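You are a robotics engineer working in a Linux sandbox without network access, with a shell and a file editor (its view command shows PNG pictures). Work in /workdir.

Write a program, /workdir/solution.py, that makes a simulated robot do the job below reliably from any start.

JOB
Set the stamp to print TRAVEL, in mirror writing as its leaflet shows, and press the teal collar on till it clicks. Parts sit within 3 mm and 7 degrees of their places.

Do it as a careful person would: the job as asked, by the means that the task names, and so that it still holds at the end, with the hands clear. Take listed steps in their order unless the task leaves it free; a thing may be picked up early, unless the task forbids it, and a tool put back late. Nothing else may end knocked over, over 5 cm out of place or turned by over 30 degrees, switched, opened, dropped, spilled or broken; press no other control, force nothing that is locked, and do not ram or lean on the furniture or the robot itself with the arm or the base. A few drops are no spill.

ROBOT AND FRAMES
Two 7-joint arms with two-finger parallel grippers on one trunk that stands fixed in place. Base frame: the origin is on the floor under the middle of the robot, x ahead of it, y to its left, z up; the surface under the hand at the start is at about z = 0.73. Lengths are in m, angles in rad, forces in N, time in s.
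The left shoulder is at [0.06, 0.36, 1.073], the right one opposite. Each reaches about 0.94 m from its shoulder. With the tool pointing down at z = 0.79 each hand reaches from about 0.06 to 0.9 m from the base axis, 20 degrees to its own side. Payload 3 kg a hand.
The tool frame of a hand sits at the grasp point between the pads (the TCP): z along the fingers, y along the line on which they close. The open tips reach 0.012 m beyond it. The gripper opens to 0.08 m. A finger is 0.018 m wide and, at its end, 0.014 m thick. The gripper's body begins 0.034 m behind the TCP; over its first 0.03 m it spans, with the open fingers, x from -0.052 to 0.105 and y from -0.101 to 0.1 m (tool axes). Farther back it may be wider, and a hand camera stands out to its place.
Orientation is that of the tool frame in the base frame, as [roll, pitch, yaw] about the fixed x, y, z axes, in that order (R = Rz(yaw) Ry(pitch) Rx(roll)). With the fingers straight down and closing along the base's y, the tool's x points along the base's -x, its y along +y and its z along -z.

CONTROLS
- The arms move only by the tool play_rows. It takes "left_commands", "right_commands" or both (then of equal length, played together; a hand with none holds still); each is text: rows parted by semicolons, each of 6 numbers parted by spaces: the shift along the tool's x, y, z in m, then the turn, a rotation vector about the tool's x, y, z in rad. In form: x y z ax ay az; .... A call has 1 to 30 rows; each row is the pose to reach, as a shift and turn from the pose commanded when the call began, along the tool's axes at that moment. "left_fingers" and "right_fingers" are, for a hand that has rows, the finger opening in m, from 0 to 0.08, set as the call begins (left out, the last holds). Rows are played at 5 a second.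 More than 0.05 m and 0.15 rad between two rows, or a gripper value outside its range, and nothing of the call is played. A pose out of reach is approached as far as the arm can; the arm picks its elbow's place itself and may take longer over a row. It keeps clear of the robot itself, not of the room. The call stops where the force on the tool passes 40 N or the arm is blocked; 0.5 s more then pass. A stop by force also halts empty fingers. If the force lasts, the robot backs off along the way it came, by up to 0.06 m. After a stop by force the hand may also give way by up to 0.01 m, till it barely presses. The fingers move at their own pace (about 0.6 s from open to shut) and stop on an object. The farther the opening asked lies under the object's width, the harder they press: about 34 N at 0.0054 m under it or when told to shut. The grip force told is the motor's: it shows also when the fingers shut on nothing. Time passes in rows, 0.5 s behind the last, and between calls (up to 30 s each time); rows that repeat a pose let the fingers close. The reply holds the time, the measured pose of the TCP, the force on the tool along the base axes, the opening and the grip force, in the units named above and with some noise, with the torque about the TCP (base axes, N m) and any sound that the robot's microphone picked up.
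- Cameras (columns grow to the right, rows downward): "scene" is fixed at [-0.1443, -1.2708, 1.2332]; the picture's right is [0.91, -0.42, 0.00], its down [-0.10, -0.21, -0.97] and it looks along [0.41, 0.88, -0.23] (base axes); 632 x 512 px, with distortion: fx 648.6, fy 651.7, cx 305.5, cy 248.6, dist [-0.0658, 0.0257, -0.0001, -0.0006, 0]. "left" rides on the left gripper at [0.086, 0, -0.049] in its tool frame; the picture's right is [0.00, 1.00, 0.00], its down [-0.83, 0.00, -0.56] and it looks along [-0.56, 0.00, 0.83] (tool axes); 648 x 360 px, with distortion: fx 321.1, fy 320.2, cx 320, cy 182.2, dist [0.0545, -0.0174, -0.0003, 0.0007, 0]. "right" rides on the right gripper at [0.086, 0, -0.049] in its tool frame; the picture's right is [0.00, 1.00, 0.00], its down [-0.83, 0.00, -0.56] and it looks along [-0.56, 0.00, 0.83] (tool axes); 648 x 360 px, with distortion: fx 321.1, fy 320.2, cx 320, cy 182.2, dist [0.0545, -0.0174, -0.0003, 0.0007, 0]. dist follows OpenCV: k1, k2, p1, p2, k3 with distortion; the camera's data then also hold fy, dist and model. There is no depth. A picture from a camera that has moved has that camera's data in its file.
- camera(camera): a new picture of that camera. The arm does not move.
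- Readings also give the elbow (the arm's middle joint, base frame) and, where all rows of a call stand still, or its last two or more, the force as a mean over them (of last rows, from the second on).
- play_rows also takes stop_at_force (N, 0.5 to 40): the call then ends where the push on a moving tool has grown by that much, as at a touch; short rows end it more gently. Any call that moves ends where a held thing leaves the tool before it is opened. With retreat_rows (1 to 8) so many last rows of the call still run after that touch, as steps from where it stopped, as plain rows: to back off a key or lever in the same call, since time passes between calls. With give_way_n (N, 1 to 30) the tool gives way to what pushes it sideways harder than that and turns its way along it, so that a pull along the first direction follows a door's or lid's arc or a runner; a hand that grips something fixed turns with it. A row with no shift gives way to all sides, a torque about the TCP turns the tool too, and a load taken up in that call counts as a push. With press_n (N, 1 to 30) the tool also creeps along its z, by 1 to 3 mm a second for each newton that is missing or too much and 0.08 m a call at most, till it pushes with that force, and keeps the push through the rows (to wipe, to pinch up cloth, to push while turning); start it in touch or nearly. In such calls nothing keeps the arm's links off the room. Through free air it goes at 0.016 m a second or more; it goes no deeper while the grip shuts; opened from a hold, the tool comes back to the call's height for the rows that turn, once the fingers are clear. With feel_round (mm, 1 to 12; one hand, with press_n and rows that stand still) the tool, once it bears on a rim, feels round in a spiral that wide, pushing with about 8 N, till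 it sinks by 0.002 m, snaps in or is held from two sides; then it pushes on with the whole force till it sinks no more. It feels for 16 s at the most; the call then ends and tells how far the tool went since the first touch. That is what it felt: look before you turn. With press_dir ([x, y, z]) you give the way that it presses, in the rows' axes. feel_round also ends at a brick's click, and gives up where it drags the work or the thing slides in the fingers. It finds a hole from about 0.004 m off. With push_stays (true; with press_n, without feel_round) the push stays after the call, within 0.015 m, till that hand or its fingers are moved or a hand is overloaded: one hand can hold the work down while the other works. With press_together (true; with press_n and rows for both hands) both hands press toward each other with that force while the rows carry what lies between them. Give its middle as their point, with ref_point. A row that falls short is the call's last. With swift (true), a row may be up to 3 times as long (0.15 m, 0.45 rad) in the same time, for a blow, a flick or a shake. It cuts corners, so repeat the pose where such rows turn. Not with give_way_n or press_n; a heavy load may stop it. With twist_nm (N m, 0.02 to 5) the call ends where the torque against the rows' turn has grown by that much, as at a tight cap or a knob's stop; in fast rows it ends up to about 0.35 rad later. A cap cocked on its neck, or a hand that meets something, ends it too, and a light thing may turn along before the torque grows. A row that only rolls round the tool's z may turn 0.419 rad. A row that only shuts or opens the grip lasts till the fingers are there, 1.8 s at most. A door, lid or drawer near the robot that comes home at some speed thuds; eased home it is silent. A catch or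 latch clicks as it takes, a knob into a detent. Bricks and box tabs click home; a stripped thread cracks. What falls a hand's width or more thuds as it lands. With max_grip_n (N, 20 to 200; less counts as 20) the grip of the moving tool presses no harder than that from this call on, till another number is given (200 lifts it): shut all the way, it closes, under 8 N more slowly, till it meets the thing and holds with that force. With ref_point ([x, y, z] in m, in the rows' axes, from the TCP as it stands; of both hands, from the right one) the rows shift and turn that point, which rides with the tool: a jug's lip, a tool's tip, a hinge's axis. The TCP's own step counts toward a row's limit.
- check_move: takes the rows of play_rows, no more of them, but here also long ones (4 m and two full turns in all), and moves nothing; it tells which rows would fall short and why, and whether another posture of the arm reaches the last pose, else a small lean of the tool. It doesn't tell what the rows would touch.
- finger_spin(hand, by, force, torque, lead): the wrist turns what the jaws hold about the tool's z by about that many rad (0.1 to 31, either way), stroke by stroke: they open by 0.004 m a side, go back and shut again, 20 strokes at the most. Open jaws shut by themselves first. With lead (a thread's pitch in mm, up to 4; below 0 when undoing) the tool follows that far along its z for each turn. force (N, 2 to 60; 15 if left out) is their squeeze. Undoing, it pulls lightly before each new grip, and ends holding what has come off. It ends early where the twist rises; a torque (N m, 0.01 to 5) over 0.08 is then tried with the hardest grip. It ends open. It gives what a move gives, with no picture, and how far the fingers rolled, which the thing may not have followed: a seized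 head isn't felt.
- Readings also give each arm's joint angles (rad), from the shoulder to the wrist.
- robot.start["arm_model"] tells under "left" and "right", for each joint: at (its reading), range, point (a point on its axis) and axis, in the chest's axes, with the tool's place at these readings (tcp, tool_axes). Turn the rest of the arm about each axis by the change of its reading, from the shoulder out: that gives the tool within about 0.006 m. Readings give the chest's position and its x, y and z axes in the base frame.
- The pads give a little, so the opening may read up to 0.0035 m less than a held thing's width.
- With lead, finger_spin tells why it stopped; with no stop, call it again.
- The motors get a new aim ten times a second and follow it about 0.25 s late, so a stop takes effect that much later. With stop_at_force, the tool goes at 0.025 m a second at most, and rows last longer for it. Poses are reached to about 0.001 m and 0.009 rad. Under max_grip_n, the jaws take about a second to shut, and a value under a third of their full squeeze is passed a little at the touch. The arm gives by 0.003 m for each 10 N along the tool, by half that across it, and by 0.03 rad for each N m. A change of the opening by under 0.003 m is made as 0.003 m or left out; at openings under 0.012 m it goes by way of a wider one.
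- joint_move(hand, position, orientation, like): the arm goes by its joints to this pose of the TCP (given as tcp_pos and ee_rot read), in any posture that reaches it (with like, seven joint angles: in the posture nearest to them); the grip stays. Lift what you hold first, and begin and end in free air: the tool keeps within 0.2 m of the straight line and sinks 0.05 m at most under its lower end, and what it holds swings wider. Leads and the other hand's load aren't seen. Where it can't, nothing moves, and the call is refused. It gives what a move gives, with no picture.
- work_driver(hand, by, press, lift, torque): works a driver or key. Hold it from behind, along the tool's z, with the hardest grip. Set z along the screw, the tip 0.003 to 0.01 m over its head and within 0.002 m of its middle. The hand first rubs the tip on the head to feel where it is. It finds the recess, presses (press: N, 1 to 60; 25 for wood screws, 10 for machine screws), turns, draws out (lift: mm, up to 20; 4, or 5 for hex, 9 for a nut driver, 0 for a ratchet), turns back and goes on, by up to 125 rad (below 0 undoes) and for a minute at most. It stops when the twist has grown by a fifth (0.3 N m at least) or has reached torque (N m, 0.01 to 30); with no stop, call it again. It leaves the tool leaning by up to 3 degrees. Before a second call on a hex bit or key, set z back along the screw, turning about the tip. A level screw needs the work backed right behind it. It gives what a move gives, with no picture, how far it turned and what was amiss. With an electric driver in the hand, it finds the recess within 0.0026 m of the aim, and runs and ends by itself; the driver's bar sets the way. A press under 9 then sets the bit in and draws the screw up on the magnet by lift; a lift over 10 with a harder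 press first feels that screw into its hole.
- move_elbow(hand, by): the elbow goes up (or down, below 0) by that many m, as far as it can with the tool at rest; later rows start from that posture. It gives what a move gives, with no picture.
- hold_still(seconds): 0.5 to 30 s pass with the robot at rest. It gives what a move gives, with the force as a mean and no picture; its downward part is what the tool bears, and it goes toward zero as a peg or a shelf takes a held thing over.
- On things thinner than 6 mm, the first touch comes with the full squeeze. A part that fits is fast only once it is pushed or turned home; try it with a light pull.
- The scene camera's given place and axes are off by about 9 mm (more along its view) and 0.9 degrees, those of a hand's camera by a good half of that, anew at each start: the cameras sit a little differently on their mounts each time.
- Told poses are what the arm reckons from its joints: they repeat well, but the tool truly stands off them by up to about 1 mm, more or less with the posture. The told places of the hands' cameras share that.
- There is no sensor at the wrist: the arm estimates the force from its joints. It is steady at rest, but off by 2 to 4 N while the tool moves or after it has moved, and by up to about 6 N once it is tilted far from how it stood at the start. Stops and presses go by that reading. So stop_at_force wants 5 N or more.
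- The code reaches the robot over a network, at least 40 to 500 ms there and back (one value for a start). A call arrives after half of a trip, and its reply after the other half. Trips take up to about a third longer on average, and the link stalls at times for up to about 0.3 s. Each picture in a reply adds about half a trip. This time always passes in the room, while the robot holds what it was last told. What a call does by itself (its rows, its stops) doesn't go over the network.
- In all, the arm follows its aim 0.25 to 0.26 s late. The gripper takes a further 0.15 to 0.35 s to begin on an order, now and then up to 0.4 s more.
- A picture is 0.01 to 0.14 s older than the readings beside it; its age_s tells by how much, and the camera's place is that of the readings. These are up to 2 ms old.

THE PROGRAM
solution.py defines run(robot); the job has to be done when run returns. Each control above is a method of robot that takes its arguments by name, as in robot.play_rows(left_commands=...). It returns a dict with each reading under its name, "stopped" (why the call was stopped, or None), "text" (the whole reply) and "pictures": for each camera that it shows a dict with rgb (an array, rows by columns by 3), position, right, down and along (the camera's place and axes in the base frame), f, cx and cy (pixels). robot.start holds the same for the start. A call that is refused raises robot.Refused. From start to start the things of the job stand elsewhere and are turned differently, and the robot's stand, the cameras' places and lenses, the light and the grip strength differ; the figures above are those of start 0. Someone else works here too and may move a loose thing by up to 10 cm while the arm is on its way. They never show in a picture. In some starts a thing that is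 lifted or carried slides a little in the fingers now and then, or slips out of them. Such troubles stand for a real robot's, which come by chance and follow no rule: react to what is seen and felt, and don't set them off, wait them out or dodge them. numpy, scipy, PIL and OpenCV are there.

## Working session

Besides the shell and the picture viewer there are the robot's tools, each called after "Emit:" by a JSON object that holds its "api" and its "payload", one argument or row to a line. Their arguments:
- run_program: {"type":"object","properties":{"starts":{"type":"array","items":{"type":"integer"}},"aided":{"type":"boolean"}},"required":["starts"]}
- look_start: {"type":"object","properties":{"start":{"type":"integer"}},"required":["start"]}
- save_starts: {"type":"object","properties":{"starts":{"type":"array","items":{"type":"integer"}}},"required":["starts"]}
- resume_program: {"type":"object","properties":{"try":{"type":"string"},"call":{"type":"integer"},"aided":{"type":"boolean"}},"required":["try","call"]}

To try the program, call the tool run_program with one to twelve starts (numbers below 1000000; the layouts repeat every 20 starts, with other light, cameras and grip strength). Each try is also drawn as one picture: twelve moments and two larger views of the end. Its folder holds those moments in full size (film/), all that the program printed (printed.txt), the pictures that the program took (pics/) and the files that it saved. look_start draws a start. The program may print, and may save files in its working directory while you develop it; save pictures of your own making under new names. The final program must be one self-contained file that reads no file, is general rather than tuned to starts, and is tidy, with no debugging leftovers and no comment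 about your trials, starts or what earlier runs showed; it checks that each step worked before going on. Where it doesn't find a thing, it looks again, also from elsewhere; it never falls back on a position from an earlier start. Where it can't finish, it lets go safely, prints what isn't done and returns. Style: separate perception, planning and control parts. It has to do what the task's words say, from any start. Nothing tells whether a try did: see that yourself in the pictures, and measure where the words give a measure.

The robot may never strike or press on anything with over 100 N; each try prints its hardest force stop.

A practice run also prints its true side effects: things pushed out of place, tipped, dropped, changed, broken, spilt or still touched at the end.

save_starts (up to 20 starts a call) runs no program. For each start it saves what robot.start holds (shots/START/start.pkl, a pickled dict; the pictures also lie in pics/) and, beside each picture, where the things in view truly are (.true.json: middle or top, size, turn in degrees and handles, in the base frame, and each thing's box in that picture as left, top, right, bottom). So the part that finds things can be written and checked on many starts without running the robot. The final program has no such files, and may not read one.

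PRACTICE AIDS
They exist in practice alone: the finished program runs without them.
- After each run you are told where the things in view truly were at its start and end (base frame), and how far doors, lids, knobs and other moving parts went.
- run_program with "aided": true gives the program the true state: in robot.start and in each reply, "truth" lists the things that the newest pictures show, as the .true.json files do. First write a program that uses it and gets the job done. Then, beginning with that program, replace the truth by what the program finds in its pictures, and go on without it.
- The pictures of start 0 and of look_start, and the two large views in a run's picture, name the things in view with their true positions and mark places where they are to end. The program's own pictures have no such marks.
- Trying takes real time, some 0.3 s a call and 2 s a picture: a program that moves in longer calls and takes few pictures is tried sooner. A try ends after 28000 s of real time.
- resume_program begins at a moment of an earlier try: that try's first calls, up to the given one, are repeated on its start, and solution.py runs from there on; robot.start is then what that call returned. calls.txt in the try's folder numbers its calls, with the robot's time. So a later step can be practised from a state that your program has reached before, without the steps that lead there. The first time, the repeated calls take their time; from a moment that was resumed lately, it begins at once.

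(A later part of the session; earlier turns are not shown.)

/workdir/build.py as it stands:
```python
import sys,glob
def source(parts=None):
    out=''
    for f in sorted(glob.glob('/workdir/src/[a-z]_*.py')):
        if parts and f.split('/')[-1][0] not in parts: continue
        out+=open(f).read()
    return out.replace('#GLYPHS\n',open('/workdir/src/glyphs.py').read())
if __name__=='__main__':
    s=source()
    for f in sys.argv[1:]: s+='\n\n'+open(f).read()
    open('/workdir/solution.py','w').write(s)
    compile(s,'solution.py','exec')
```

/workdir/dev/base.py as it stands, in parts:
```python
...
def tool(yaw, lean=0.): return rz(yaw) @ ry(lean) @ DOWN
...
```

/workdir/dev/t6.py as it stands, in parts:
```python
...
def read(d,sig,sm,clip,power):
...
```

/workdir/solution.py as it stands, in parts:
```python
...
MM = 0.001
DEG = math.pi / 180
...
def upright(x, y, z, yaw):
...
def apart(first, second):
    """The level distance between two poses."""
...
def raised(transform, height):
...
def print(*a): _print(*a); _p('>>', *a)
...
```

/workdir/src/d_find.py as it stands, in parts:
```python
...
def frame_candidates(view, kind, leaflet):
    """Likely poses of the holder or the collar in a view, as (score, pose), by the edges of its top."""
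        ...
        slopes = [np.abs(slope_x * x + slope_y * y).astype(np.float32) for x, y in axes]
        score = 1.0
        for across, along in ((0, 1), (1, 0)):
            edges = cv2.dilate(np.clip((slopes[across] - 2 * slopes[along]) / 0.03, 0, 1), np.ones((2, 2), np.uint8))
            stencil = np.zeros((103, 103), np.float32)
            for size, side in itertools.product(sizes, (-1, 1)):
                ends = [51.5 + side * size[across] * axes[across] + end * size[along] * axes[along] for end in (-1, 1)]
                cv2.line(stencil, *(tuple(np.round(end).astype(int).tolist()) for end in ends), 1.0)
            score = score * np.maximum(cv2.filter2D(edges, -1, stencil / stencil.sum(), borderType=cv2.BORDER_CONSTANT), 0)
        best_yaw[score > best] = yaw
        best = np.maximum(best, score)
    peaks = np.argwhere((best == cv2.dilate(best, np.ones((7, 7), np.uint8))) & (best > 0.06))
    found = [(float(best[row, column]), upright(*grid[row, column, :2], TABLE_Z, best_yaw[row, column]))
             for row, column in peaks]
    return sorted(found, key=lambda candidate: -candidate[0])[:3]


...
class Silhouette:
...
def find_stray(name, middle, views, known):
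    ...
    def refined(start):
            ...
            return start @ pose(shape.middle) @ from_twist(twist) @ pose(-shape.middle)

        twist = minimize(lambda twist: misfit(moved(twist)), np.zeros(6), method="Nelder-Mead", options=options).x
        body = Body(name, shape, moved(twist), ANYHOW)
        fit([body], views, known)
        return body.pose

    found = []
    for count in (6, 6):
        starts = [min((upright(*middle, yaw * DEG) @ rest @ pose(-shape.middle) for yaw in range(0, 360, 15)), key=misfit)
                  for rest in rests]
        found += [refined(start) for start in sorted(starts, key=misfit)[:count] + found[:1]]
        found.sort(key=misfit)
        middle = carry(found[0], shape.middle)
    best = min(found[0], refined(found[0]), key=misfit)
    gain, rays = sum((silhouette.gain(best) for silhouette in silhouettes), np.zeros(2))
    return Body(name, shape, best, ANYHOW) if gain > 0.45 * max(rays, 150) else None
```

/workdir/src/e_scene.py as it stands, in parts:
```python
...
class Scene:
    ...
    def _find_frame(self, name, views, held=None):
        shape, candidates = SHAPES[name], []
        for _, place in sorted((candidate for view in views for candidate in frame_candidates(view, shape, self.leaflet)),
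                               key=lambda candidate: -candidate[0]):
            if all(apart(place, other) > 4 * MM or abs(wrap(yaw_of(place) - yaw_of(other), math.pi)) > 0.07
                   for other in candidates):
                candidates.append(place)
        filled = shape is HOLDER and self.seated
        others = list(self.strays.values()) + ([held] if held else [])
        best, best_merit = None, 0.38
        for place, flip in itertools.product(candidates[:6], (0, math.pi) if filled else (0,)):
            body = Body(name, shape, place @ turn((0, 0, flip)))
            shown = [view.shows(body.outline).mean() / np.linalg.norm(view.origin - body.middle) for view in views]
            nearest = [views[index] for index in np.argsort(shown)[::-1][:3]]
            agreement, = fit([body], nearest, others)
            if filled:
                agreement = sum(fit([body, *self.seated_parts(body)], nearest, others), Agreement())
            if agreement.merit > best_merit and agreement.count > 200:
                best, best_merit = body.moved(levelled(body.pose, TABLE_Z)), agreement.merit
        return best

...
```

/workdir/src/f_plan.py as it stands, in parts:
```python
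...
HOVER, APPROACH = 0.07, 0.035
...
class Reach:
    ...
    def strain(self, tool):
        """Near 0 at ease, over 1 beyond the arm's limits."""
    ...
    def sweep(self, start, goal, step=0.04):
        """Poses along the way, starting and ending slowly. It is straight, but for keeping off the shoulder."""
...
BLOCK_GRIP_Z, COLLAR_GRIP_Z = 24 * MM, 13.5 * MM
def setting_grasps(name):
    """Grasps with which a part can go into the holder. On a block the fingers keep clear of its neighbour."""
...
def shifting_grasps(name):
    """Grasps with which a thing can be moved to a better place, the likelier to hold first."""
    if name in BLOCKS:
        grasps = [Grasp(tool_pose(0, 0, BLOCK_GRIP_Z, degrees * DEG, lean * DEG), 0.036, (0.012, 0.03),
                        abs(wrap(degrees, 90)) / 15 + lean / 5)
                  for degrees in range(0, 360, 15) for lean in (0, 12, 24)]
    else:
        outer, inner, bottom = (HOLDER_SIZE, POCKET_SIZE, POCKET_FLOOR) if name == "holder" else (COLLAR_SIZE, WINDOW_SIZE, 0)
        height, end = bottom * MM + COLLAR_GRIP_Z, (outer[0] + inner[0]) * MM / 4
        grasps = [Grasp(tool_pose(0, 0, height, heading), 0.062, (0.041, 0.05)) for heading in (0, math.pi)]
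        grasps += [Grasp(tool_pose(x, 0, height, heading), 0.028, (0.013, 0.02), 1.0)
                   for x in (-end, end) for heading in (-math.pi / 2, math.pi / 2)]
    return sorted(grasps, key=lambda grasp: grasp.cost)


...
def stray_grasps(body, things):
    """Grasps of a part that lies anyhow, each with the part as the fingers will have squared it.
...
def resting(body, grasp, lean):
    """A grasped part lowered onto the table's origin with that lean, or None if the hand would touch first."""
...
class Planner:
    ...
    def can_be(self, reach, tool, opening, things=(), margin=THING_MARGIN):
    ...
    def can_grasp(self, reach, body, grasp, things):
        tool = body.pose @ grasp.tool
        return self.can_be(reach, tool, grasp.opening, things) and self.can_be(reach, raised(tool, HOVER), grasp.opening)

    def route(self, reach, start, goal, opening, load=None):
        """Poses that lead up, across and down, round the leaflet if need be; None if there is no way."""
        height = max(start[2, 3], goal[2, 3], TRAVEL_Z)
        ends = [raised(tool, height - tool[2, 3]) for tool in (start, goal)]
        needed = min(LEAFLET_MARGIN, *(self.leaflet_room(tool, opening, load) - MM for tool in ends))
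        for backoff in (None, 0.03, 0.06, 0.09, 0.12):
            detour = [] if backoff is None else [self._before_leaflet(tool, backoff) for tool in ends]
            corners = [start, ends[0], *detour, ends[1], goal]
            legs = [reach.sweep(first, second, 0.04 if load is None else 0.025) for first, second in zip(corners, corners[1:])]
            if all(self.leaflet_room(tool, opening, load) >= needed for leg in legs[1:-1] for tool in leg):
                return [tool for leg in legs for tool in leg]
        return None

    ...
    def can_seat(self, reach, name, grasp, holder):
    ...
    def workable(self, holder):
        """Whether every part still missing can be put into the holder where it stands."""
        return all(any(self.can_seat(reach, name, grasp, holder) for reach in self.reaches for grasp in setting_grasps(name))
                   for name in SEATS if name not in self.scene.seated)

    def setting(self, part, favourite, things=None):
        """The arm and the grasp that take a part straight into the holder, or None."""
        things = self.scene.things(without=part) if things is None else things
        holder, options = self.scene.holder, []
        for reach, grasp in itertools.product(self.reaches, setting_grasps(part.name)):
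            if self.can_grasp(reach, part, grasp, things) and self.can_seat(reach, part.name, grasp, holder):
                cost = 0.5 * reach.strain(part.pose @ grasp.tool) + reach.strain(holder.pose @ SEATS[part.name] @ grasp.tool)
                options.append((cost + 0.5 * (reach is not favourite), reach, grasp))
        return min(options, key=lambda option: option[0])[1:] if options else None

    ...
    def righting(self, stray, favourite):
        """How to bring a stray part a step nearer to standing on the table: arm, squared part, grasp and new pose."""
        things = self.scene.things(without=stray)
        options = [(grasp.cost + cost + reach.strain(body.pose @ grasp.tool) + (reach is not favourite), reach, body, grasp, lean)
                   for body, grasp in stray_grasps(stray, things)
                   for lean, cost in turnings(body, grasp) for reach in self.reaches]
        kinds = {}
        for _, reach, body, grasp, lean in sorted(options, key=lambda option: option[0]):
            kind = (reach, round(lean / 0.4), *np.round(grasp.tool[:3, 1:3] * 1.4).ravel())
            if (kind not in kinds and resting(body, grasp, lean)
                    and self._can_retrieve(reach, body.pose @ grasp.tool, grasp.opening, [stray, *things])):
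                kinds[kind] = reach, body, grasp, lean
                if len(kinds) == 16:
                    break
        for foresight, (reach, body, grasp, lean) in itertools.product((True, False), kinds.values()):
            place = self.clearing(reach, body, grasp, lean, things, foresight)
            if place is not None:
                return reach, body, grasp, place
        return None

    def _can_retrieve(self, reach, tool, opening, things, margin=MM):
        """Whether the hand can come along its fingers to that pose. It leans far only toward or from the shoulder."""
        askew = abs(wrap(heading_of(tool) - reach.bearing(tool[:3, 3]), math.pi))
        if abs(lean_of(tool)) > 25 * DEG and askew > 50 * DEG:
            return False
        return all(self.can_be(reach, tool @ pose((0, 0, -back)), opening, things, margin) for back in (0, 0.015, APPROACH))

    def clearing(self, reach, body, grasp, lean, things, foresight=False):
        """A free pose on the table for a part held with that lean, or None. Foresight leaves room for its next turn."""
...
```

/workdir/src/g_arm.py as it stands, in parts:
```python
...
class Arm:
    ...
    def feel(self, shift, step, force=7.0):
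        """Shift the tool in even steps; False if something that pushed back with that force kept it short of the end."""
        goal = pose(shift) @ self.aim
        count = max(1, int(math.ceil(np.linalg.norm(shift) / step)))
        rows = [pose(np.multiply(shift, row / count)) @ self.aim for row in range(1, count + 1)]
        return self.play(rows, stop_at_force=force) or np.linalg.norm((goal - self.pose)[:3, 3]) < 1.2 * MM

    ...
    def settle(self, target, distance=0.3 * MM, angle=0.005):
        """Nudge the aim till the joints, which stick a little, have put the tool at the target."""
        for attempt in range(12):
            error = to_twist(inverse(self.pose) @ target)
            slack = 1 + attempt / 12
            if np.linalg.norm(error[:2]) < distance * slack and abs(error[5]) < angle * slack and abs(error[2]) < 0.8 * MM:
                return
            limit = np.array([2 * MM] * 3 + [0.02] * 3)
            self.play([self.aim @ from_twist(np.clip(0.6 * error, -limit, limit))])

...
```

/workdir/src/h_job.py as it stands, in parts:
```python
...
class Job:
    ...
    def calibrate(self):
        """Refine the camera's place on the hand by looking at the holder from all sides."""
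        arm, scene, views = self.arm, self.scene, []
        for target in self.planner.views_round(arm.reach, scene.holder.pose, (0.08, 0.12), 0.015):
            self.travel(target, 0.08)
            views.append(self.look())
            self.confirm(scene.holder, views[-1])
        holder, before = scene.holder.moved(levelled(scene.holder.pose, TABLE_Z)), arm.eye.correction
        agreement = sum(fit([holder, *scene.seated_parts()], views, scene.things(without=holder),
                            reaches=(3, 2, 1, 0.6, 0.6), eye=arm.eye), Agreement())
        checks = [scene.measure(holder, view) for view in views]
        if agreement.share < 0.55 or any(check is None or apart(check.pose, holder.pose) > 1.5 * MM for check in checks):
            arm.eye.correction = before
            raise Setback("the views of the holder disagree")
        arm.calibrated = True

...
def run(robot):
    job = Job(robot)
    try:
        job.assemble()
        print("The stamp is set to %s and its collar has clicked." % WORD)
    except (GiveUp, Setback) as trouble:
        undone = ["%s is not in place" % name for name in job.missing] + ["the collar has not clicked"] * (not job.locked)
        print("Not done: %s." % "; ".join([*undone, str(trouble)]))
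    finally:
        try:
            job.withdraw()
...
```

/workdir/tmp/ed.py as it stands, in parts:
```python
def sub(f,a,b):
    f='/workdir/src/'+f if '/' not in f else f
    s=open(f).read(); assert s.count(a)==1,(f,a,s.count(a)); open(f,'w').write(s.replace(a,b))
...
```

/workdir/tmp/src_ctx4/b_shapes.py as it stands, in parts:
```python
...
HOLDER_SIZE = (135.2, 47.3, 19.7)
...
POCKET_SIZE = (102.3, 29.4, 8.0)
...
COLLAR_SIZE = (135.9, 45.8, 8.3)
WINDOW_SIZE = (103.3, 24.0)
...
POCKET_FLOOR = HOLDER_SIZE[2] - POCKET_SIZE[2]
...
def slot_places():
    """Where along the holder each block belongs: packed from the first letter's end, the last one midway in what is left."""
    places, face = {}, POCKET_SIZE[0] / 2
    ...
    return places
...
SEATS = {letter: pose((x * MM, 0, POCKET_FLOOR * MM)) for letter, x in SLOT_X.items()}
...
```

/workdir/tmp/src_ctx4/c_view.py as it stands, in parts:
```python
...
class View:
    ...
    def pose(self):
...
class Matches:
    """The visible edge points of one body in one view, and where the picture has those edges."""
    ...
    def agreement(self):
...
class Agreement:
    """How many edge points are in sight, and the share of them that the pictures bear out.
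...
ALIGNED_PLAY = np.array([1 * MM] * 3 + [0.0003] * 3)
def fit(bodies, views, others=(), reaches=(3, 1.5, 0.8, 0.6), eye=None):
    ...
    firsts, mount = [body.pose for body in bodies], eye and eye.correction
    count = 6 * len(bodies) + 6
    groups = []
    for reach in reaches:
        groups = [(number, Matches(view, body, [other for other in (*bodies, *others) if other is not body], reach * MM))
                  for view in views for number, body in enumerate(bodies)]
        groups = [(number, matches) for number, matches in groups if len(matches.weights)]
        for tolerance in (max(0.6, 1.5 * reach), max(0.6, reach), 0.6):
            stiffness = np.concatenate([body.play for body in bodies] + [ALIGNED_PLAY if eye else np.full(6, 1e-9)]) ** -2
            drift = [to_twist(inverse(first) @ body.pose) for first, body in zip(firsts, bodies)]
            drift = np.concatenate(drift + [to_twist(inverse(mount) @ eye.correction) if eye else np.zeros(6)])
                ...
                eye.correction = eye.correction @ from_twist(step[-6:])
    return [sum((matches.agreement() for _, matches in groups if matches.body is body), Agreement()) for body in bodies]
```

```bash
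cd /workdir && cp -r src tmp/src_ctx5 && python3 build.py && awk 'length>120{print FILENAME":"FNR": "length}' src/*.py; python3 - <<'E'
import ast,re,collections
s=open('solution.py').read()
t=ast.parse(s)
names=collections.Counter(re.findall(r'[A-Za-z_][A-Za-z_0-9]*',s))
defs=set()
for n in ast.walk(t):
    if isinstance(n,(ast.FunctionDef,ast.ClassDef)): defs.add(n.name)
    if isinstance(n,ast.Name) and isinstance(n.ctx,ast.Store): defs.add(n.id)
    if isinstance(n,ast.Attribute) and isinstance(n.ctx,ast.Store): defs.add(n.attr)
    if isinstance(n,ast.alias): defs.add(n.asname or n.name)
    if isinstance(n,ast.arg): defs.add(n.arg)
print([d for d in defs if names[d]<2])
# per-function unused locals/args
for f in ast.walk(t):
    if isinstance(f,ast.FunctionDef):
        st={n.id for n in ast.walk(f) if isinstance(n,ast.Name) and isinstance(n.ctx,ast.Store)}|{a.arg for a in f.args.args}
        ld={n.id for n in ast.walk(f) if isinstance(n,ast.Name) and isinstance(n.ctx,ast.Load)}
        u=st-ld-{'_','self'}
        if u: print(f.name,u)
E
```

```text
src/b_shapes.py:164: 125
src/c_view.py:230: 121
src/c_view.py:234: 122
src/d_find.py:261: 123
src/d_find.py:349: 122
src/e_scene.py:113: 122
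src/f_plan.py:119: 126
src/f_plan.py:209: 121
src/f_plan.py:219: 127
src/f_plan.py:242: 125
src/f_plan.py:251: 125
src/f_plan.py:319: 130
src/f_plan.py:341: 124
src/g_arm.py:77: 121
src/g_arm.py:91: 123
src/h_job.py:131: 121
src/h_job.py:420: 122
['__add__']
```

```bash
cd /workdir && bash tmp/ev.sh 021_start158 | tail -40; ls runs | tail -8
```

```text
##### 021_start158 cpu 78
     #37 t 109 truth holder ([0.466, 0.033, 0.743], 97.0, 0)
   #72 t 176 z 75.1 F [-0.1, 0.2, -0.3] w 0.0 stopped in row 28 (right hand): the held thing left the tool; the commanded 
>> Again, as the R slipped out of the fingers.
 look round R
  lumps #81 p25 [[479.0, 0.0, 760.0]]
  lumps #91 p29 [[479.0, 1.0, 758.0]]
  stray R mid [480.   0. 760.] up [0.05 0.92 0.38] low 11.9
 righting side -1 axis 0 lean -0 -> -46 z 40 cost 0.5 to R mid [ 468. -104.  747.] up [0.   0.37 0.93] low 0.0
     #95 t 243 in hand R [-1.   0.4  9.7] tilt 68
     #96 t 249 in hand R [-1.4  0.1  9.8] tilt 22
   #98 t 254 z 25.2 F [-1.0, 0.5, 1.8] w 0.0156 stopped in row 10 (right hand): the force on the tool changed by as much as 
 look round R
 INJECT A carry 5 13 low 52
     #144 t 350 in hand A [23.4 13.1 65.9] tilt 90
     #145 t 351 in hand A [23.3 13.8 85.8] tilt 90
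>> Again, as the A slipped out of the fingers.
     #147 t 353 truth A ([0.491, 0.34, 0.739], 56.0, 90)
 look round A
  lumps #156 p41 [[493.0, 341.0, 745.0]]
  lumps #165 p45 [[492.0, 342.0, 742.0]]
  stray A mid [492. 341. 738.] up [-1. -0.  0.] low -0.7
 righting side 1 axis 2 lean 0 -> 0 z 14 cost 4.1 to A mid [457. 244. 739.] up [-1. -0. -0.] low 0.0
     #169 t 426 truth A ([0.494, 0.337, 0.739], -42.0, 90)
     #169 t 426 truth S ([0.503, 0.313, 0.744], -81.0, 0)
     #170 t 428 in hand A [-4.7 -0.4  4.9] tilt 90
   #173 t 435 z 14.1 F [0.1, 1.1, -0.3] w 0.0276 stopped in row 9 (left hand): the force on the tool changed by as much as w 
 look round A
  lumps #183 p49 [[459.0, 241.0, 744.0]]
  lumps #192 p53 [[459.0, 240.0, 743.0]]
  stray A mid [459. 240. 738.] up [-1.   -0.    0.01] low -0.8
 righting side 1 axis 1 lean 26 -> -46 z 17 cost 1.1 to A mid [441. 243. 745.] up [-0.3  -0.    0.96] low 0.0
     #196 t 505 truth A ([0.457, 0.24, 0.739], 4.0, 90)
     #197 t 506 in hand A [-1.3  0.1  9.9] tilt 90
     #198 t 512 in hand A [-1.4 -0.8 10.4] tilt 18
 look round A
     #252 t 624 truth V ([0.445, -0.252, 0.744], -170.0, 0)
   #366 t 804 z 34.2 F [-0.6, 3.1, 11.3] w 0.0449  ['heard: snap']
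>> The stamp is set to TRAVEL and its collar has clicked.
020_start154
020_start156
021_start155
021_start157
021_start158
021_start159
021_start171
021_start172
```

```bash
cd /workdir && cat tmp/ed.py && cat > tmp/tidy.py <<'E'
def sub(f,a,b):
    p='/workdir/src/'+f; s=open(p).read()
    assert s.count(a)==1,(f,a,s.count(a))
    open(p,'w').write(s.replace(a,b))
sub('b_shapes.py','"""Where along the holder each block belongs: packed from the first letter\'s end, the last one midway in what is left."""',
 '"""Where along the holder each block belongs: packed from one end, the last one midway in what is left."""')
sub('c_view.py','''    count = 6 * len(bodies) + 6
    groups = []
    for reach in reaches:
        groups = [(number, Matches(view, body, [other for other in (*bodies, *others) if other is not body], reach * MM))
                  for view in views for number, body in enumerate(bodies)]
''','''    count, everything = 6 * len(bodies) + 6, [*bodies, *others]
    stiffness = np.concatenate([body.play for body in bodies] + [ALIGNED_PLAY if eye else np.full(6, 1e-9)]) ** -2
    groups = []
    for reach in reaches:
        groups = [(number, Matches(view, body, [other for other in everything if other is not body], reach * MM))
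                  for view in views for number, body in enumerate(bodies)]
''')
sub('c_view.py','''            stiffness = np.concatenate([body.play for body in bodies] + [ALIGNED_PLAY if eye else np.full(6, 1e-9)]) ** -2
            drift''','''            drift''')
sub('c_view.py','''    return [sum((matches.agreement() for _, matches in groups if matches.body is body), Agreement()) for body in bodies]''',
'''    return [sum((matches.agreement() for _, matches in groups if matches.body is body), Agreement())
            for body in bodies]''')
sub('d_find.py','''            score = score * np.maximum(cv2.filter2D(edges, -1, stencil / stencil.sum(), borderType=cv2.BORDER_CONSTANT), 0)
''','''            covered = cv2.filter2D(edges, -1, stencil / stencil.sum(), borderType=cv2.BORDER_CONSTANT)
            score = score * np.maximum(covered, 0)
''')
sub('d_find.py','''    for count in (6, 6):
        starts = [min((upright(*middle, yaw * DEG) @ rest @ pose(-shape.middle) for yaw in range(0, 360, 15)), key=misfit)
                  for rest in rests]
        found += [refined(start) for start in sorted(starts, key=misfit)[:count] + found[:1]]
''','''    for _ in range(2):
        turned = [upright(*middle, yaw * DEG) for yaw in range(0, 360, 15)]
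        starts = [min((place @ rest @ pose(-shape.middle) for place in turned), key=misfit) for rest in rests]
        found += [refined(start) for start in sorted(starts, key=misfit)[:6] + found[:1]]
''')
sub('e_scene.py','''        for _, place in sorted((candidate for view in views for candidate in frame_candidates(view, shape, self.leaflet)),
                               key=lambda candidate: -candidate[0]):
''','''        scored = [candidate for view in views for candidate in frame_candidates(view, shape, self.leaflet)]
        for _, place in sorted(scored, key=lambda candidate: -candidate[0]):
''')
sub('f_plan.py','''        outer, inner, bottom = (HOLDER_SIZE, POCKET_SIZE, POCKET_FLOOR) if name == "holder" else (COLLAR_SIZE, WINDOW_SIZE, 0)
        height, end = bottom * MM + COLLAR_GRIP_Z, (outer[0] + inner[0]) * MM / 4
''','''        outer, inner = (HOLDER_SIZE, POCKET_SIZE) if name == "holder" else (COLLAR_SIZE, WINDOW_SIZE)
        height = COLLAR_GRIP_Z + (POCKET_FLOOR * MM if name == "holder" else 0.0)
        end = (outer[0] + inner[0]) * MM / 4
''')
sub('f_plan.py','''        return self.can_be(reach, tool, grasp.opening, things) and self.can_be(reach, raised(tool, HOVER), grasp.opening)
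''','''        return (self.can_be(reach, tool, grasp.opening, things)
                and self.can_be(reach, raised(tool, HOVER), grasp.opening))
''')
sub('f_plan.py','''        for backoff in (None, 0.03, 0.06, 0.09, 0.12):
''','''        step = 0.04 if load is None else 0.025
        for backoff in (None, 0.03, 0.06, 0.09, 0.12):
''')
sub('f_plan.py','''reach.sweep(first, second, 0.04 if load is None else 0.025) for''','''reach.sweep(first, second, step) for''')
sub('f_plan.py','''        return all(any(self.can_seat(reach, name, grasp, holder) for reach in self.reaches for grasp in setting_grasps(name))
                   for name''','''        return all(any(self.can_seat(reach, name, grasp, holder)
                       for reach in self.reaches for grasp in setting_grasps(name))
                   for name''')
sub('f_plan.py','''                cost = 0.5 * reach.strain(part.pose @ grasp.tool) + reach.strain(holder.pose @ SEATS[part.name] @ grasp.tool)
                options.append((cost + 0.5 * (reach is not favourite), reach, grasp))
''','''                taking, seating = (reach.strain(place @ grasp.tool) for place in (part.pose, seat))
                options.append((0.5 * taking + seating + 0.5 * (reach is not favourite), reach, grasp))
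''')
sub('f_plan.py','''        holder, options = self.scene.holder, []
''','''        holder, options = self.scene.holder, []
        seat = holder.pose @ SEATS[part.name]
''')
sub('f_plan.py','''        options = [(grasp.cost + cost + reach.strain(body.pose @ grasp.tool) + (reach is not favourite), reach, body, grasp, lean)
                   for body, grasp in stray_grasps(stray, things)
                   for lean, cost in turnings(body, grasp) for reach in self.reaches]
        kinds = {}
        for _, reach, body, grasp, lean in sorted(options, key=lambda option: option[0]):
            kind = (reach, round(lean / 0.4), *np.round(grasp.tool[:3, 1:3] * 1.4).ravel())
            if (kind not in kinds and resting(body, grasp, lean)
                    and self._can_retrieve(reach, body.pose @ grasp.tool, grasp.opening, [stray, *things])):
                kinds[kind] = reach, body, grasp, lean
                if len(kinds) == 16:
                    break
        for foresight, (reach, body, grasp, lean) in itertools.product((True, False), kinds.values()):
            place = self.clearing(reach, body, grasp, lean, things, foresight)
            if place is not None:
                return reach, body, grasp, place
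        return None
''','''        options = list(itertools.islice(self._retrievals(stray, favourite, things), 16))
        for foresight, (reach, body, grasp, lean) in itertools.product((True, False), options):
            place = self.clearing(reach, body, grasp, lean, things, foresight)
            if place is not None:
                return reach, body, grasp, place
        return None

    def _retrievals(self, stray, favourite, things):
        """Ways to pick up a stray part and turn it, as arm, squared part, grasp and lean: the best of each kind."""
        options = [(grasp.cost + cost + reach.strain(body.pose @ grasp.tool) + (reach is not favourite),
                    reach, body, grasp, lean)
                   for body, grasp in stray_grasps(stray, things)
                   for lean, cost in turnings(body, grasp) for reach in self.reaches]
        kinds = set()
        for _, reach, body, grasp, lean in sorted(options, key=lambda option: option[0]):
            kind = (reach, round(lean / 0.4), *np.round(grasp.tool[:3, 1:3] * 1.4).ravel())
            if (kind not in kinds and resting(body, grasp, lean)
                    and self._can_retrieve(reach, body.pose @ grasp.tool, grasp.opening, [stray, *things])):
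                kinds.add(kind)
                yield reach, body, grasp, lean
''')
sub('f_plan.py','''        return all(self.can_be(reach, tool @ pose((0, 0, -back)), opening, things, margin) for back in (0, 0.015, APPROACH))
''','''        return all(self.can_be(reach, tool @ pose((0, 0, -back)), opening, things, margin)
                   for back in (0, 0.015, APPROACH))
''')
sub('g_arm.py','''"""Shift the tool in even steps; False if something that pushed back with that force kept it short of the end."""''',
'''"""Shift the tool in even steps; False if something pushed back with that force short of the end."""''')
sub('g_arm.py','''            if np.linalg.norm(error[:2]) < distance * slack and abs(error[5]) < angle * slack and abs(error[2]) < 0.8 * MM:
''','''            if (np.linalg.norm(error[:2]) < distance * slack and abs(error[5]) < angle * slack
                    and abs(error[2]) < 0.8 * MM):
''')
sub('h_job.py','''        if agreement.share < 0.55 or any(check is None or apart(check.pose, holder.pose) > 1.5 * MM for check in checks):
''','''        if agreement.share < 0.55 or not all(check and apart(check.pose, holder.pose) <= 1.5 * MM for check in checks):
''')
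sub('h_job.py','''        undone = ["%s is not in place" % name for name in job.missing] + ["the collar has not clicked"] * (not job.locked)
        print''','''        undone = ["the %s is not in place" % name for name in job.missing]
        undone += [] if job.locked else ["the collar has not clicked"]
        print''')
E
python3 tmp/tidy.py && python3 build.py && awk 'length>120{print FILENAME":"FNR": "length}' src/*.py; head -30 solution.py; cat dev/dbg.py
```

```text
def sub(f,a,b):
    f='/workdir/src/'+f if '/' not in f else f
    s=open(f).read(); assert s.count(a)==1,(f,a,s.count(a)); open(f,'w').write(s.replace(a,b))
def between(f,a,b,new):
    f='/workdir/src/'+f if '/' not in f else f
    s=open(f).read(); assert s.count(a)==1,(f,a,s.count(a)); i=s.index(a); j=len(s) if b is None else s.index(b,i+len(a)); open(f,'w').write(s[:i]+new+s[j:])
import contextlib
import functools
import itertools
import math
import re

import cv2
import numpy as np
from scipy import ndimage
from scipy.optimize import least_squares, minimize
from scipy.spatial.transform import Rotation

MM = 0.001
DEG = math.pi / 180


# ======================================================================
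# Geometry
# ======================================================================

def pose(position=(0, 0, 0), rotation=None):
    """A 4 x 4 rigid transform."""
    result = np.eye(4)
    result[:3, 3] = position
    if rotation is not None:
        result[:3, :3] = rotation
    return result


def turn(vector):
import pickle as _pk, traceback as _tb, time as _tm
np.set_printoptions(precision=2, suppress=True, linewidth=220)
_LOG, _TR, _OUT, _J = [], {}, [], []
def _p(*a): _OUT.append(' '.join(str(x) for x in a))
_print = print
def print(*a): _print(*a); _p('>>', *a)
class _Spy:
    def __init__(s, robot): s._r = robot; s.start = robot.start; s.Refused = robot.Refused; s.n = 0; s.t = 0
    def __getattr__(s, name):
        f = getattr(s._r, name)
        def call(**kw):
            r = f(**kw); s.n += 1; s.t = r.get('time_s', s.t)
            arm = _J[0].arm
            for t in r.get('truth') or []:
                k = t['name']; c = np.array(t['centre']); v = (t['centre'], t['yaw'], t['tilt'])
                if 'hub' in k: continue
                short = k[7].upper() if k.startswith('letter') else k.split()[-1]
                if arm.held and arm.held.name == short:
                    T = arm.pose if name == 'camera' else pose(r[arm.hand + '_tcp_pos'], Rotation.from_euler('xyz', r[arm.hand + '_ee_rot']).as_matrix())
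                    rel = carry(inverse(T), c) * 1000; old = _TR.get('rel')
                    if old is None or old[0] is not arm.grasp or np.abs(rel - old[1]).max() > 1.6 or abs(t['tilt'] - old[2]) > 2:
                        _p('     #%d t %.0f in hand' % (s.n, s.t), short, rel.round(1), 'tilt', t['tilt']); _TR['rel'] = (arm.grasp, rel, t['tilt'])
                    _TR[k] = None
                elif k not in _TR: _TR[k] = v
                elif _TR[k] is None or np.abs(c - _TR[k][0]).max() > 0.0015 or abs(wrap(v[1] - _TR[k][1], 360)) > 2 or abs(v[2] - _TR[k][2]) > 2:
                    _p('     #%d t %.0f truth' % (s.n, s.t), short, v); _TR[k] = v
            if name != 'camera' and max(abs(r[h + '_joint angles'][2]) for h in ('left', 'right')) > 2.0: _p('     q3', [r[h + '_joint angles'][2] for h in ('left', 'right')], r['left_elbow'], r['right_elbow'])
            if name == 'joint_move' and np.abs(np.array(r[kw['hand'] + '_joint angles']) - kw['like']).max() > 0.2: _p('   joint move', np.array(r[kw['hand'] + '_joint angles']), np.array(kw['like']))
            if name == 'camera':
                a = [a for a in _J[0].arms if a.hand == kw['camera']][0]; p = dict(r['pictures'][a.hand])
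                _LOG.append((a.hand, p, a.pose, round(a.opening, 3), r.get('truth'), s.n, a.eye.correction, a.held and (a.held.name, a.held.pose), _J[0].scene.holder and _J[0].scene.holder.pose))
                _TR['pic'] = '#%d p%d' % (s.n, len(_LOG) - 1)
            else:
                extra = [l for l in r['text'].split('\n') if not l.startswith(('left', 'right', 'chest', 'time_s', 'stops so', 'stopped in'))]
                if r['stopped'] or extra or _TR.get('loud'):
                    h = 'left' if 'left_commands' in kw else 'right'
                    _p('   #%d t %.0f' % (s.n, s.t), 'z %.1f' % (r[h + '_tcp_pos'][2] * 1000 - 730), 'F', r[h + '_ft_force'], 'w', r[h + '_grip_width'], (r['stopped'] or '')[:75], extra or '')
            return r
        return call
def _wrap(cls, name, after=None, before=None):
    f = getattr(cls, name)
    def g(s, *a, **k):
        if before: _p(before(s, *a, **k))
        r = f(s, *a, **k)
        if after: _p(after(s, r, *a, **k))
        return r
    setattr(cls, name, g)
_xy = lambda P: '(%.4f %.4f %.1f yaw %.1f)' % (P[0, 3], P[1, 3], P[2, 3] * 1000 - 730, yaw_of(P) / DEG)
_wrap(Job, 'set_part', before=lambda s, n: '== %s #%d t %.0f' % (n, s.arm.robot.n, s.arm.robot.t))
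_wrap(Job, 'take', before=lambda s, b, g: ' take %s %s %s heading %.0f cost %.1f' % (s.arm.hand, b.name, _xy(b.pose), heading_of(g.tool) / DEG, g.cost))
_wrap(Job, 'put_down', before=lambda s, p: ' put down ' + _xy(p))
_wrap(Job, 'calibrate', before=lambda s: ' calibrate ' + s.arm.hand, after=lambda s, r: '  eye %s' % (to_twist(s.arm.eye.correction) * 1000))
_wrap(Job, 'survey', after=lambda s, r, w: ' survey ' + ' '.join(b.name + _xy(b.pose) for b in s.scene.things()))
_wrap(Job, 'look_round', before=lambda s, b: ' look round ' + b.name)
_wrap(Job, 'enter', after=lambda s, r, *a, **k: '  entered %s' % (to_twist(inverse(s.scene.holder.pose) @ s.arm.carried.pose) * 1000))
_wrap(Job, 'press', before=lambda s, l: _TR.update(loud=1) or '  press', after=lambda s, r, l: _TR.update(loud=0) or '  pressed clicked %s' % s.arm.clicked)
_st = lambda b: 'None' if b is None else '%s mid %s up %s low %.1f' % (b.name, (b.middle * 1000).round(0), b.pose[2, :3], b.lowest * 1000)
_wrap(Scene, 'lumps', after=lambda s, r, *a: '  lumps %s %s' % (_TR.get('pic'), [(m * 1000).round(0).tolist() for m in r]))
_wrap(Scene, 'search_stray', after=lambda s, r, *a: '  stray ' + _st(r))
_wrap(Scene, 'misplaced', after=lambda s, r, v: '  misplaced %s' % r)
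_wrap(Planner, 'righting', after=lambda s, r, b, f: ' righting ' + ('None' if r is None else 'side %d axis %d lean %.0f -> %.0f z %.0f cost %.1f to %s' % (r[0].side, np.abs(r[2].tool[:3, 1]).argmax(), lean_of(r[1].pose @ r[2].tool) / DEG, lean_of(r[3] @ r[2].tool) / DEG, (r[1].pose @ r[2].tool)[2, 3] * 1000 - 730, r[2].cost, _st(r[1].moved(r[3])))))
_wrap(Job, 'grip', after=lambda s, r, b, g: '  width %.4f' % s.arm.opening)
_fit = fit
def fit(bodies, views, *a, **k):
    before = [b.pose for b in bodies]; r = _fit(bodies, views, *a, **k)
    if len(views) == 1 or k.get('eye') or bodies[0].play is SEATED:
        _p('    fit', _TR.get('pic'), 'm %.2f' % sum(r, Agreement()).merit, ' | '.join('%s %.2f %.2f n%d %s' % (b.name, q.share, q.ends, q.count, (to_twist(inverse(p) @ b.pose) * 1000).round(1)) if b is bodies[0] else '%s %.2f' % (b.name, q.letter) for b, q, p in zip(bodies, r, before)))
    return r
_init = Job.__init__
def _ji(s, robot): _J.append(s); _init(s, robot)
Job.__init__ = _ji
_run = run
def run(robot):
    t0 = _tm.process_time()
    try: _run(_Spy(robot))
    except Exception: print(_tb.format_exc())
    _p('cpu %.0f' % (_tm.process_time() - t0))
    for e in _LOG: e[1]['rgb'] = cv2.imencode('.png', e[1]['rgb'])[1]
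    _pk.dump(_LOG, open('log.pkl', 'wb')); open('trace.txt', 'w').write('\n'.join(_OUT) + '\n')
```

```bash
cd /workdir && python3 - <<'E'
p='src/a_geom.py'; s=open(p).read()
doc='''"""Set the stamp to print TRAVEL and press its teal collar on till it clicks.

The hand cameras survey the table, where the letter blocks, the holder and the collar are found by fitting their
shapes to the pictures. Each block is then set into the holder beside the one before, as the leaflet shows, and the
collar is pressed over them. Every step is checked, and a part that was moved or has slipped is looked for anew.
"""

'''
open(p,'w').write(doc+s)
E
python3 build.py && python3 -c "
import runpy; m=runpy.run_path('solution.py'); print(m['SLOT_X'])" && md5sum solution.py && cp solution.py tmp/solution_v1.py
```

```text
{'T': 42.724999999999994, 'R': 26.124999999999996, 'A': 8.924999999999995, 'V': -8.975000000000005, 'E': -25.475000000000005, 'L': -42.125}
e1c1421813b55f03534101f13f50f577  solution.py
```

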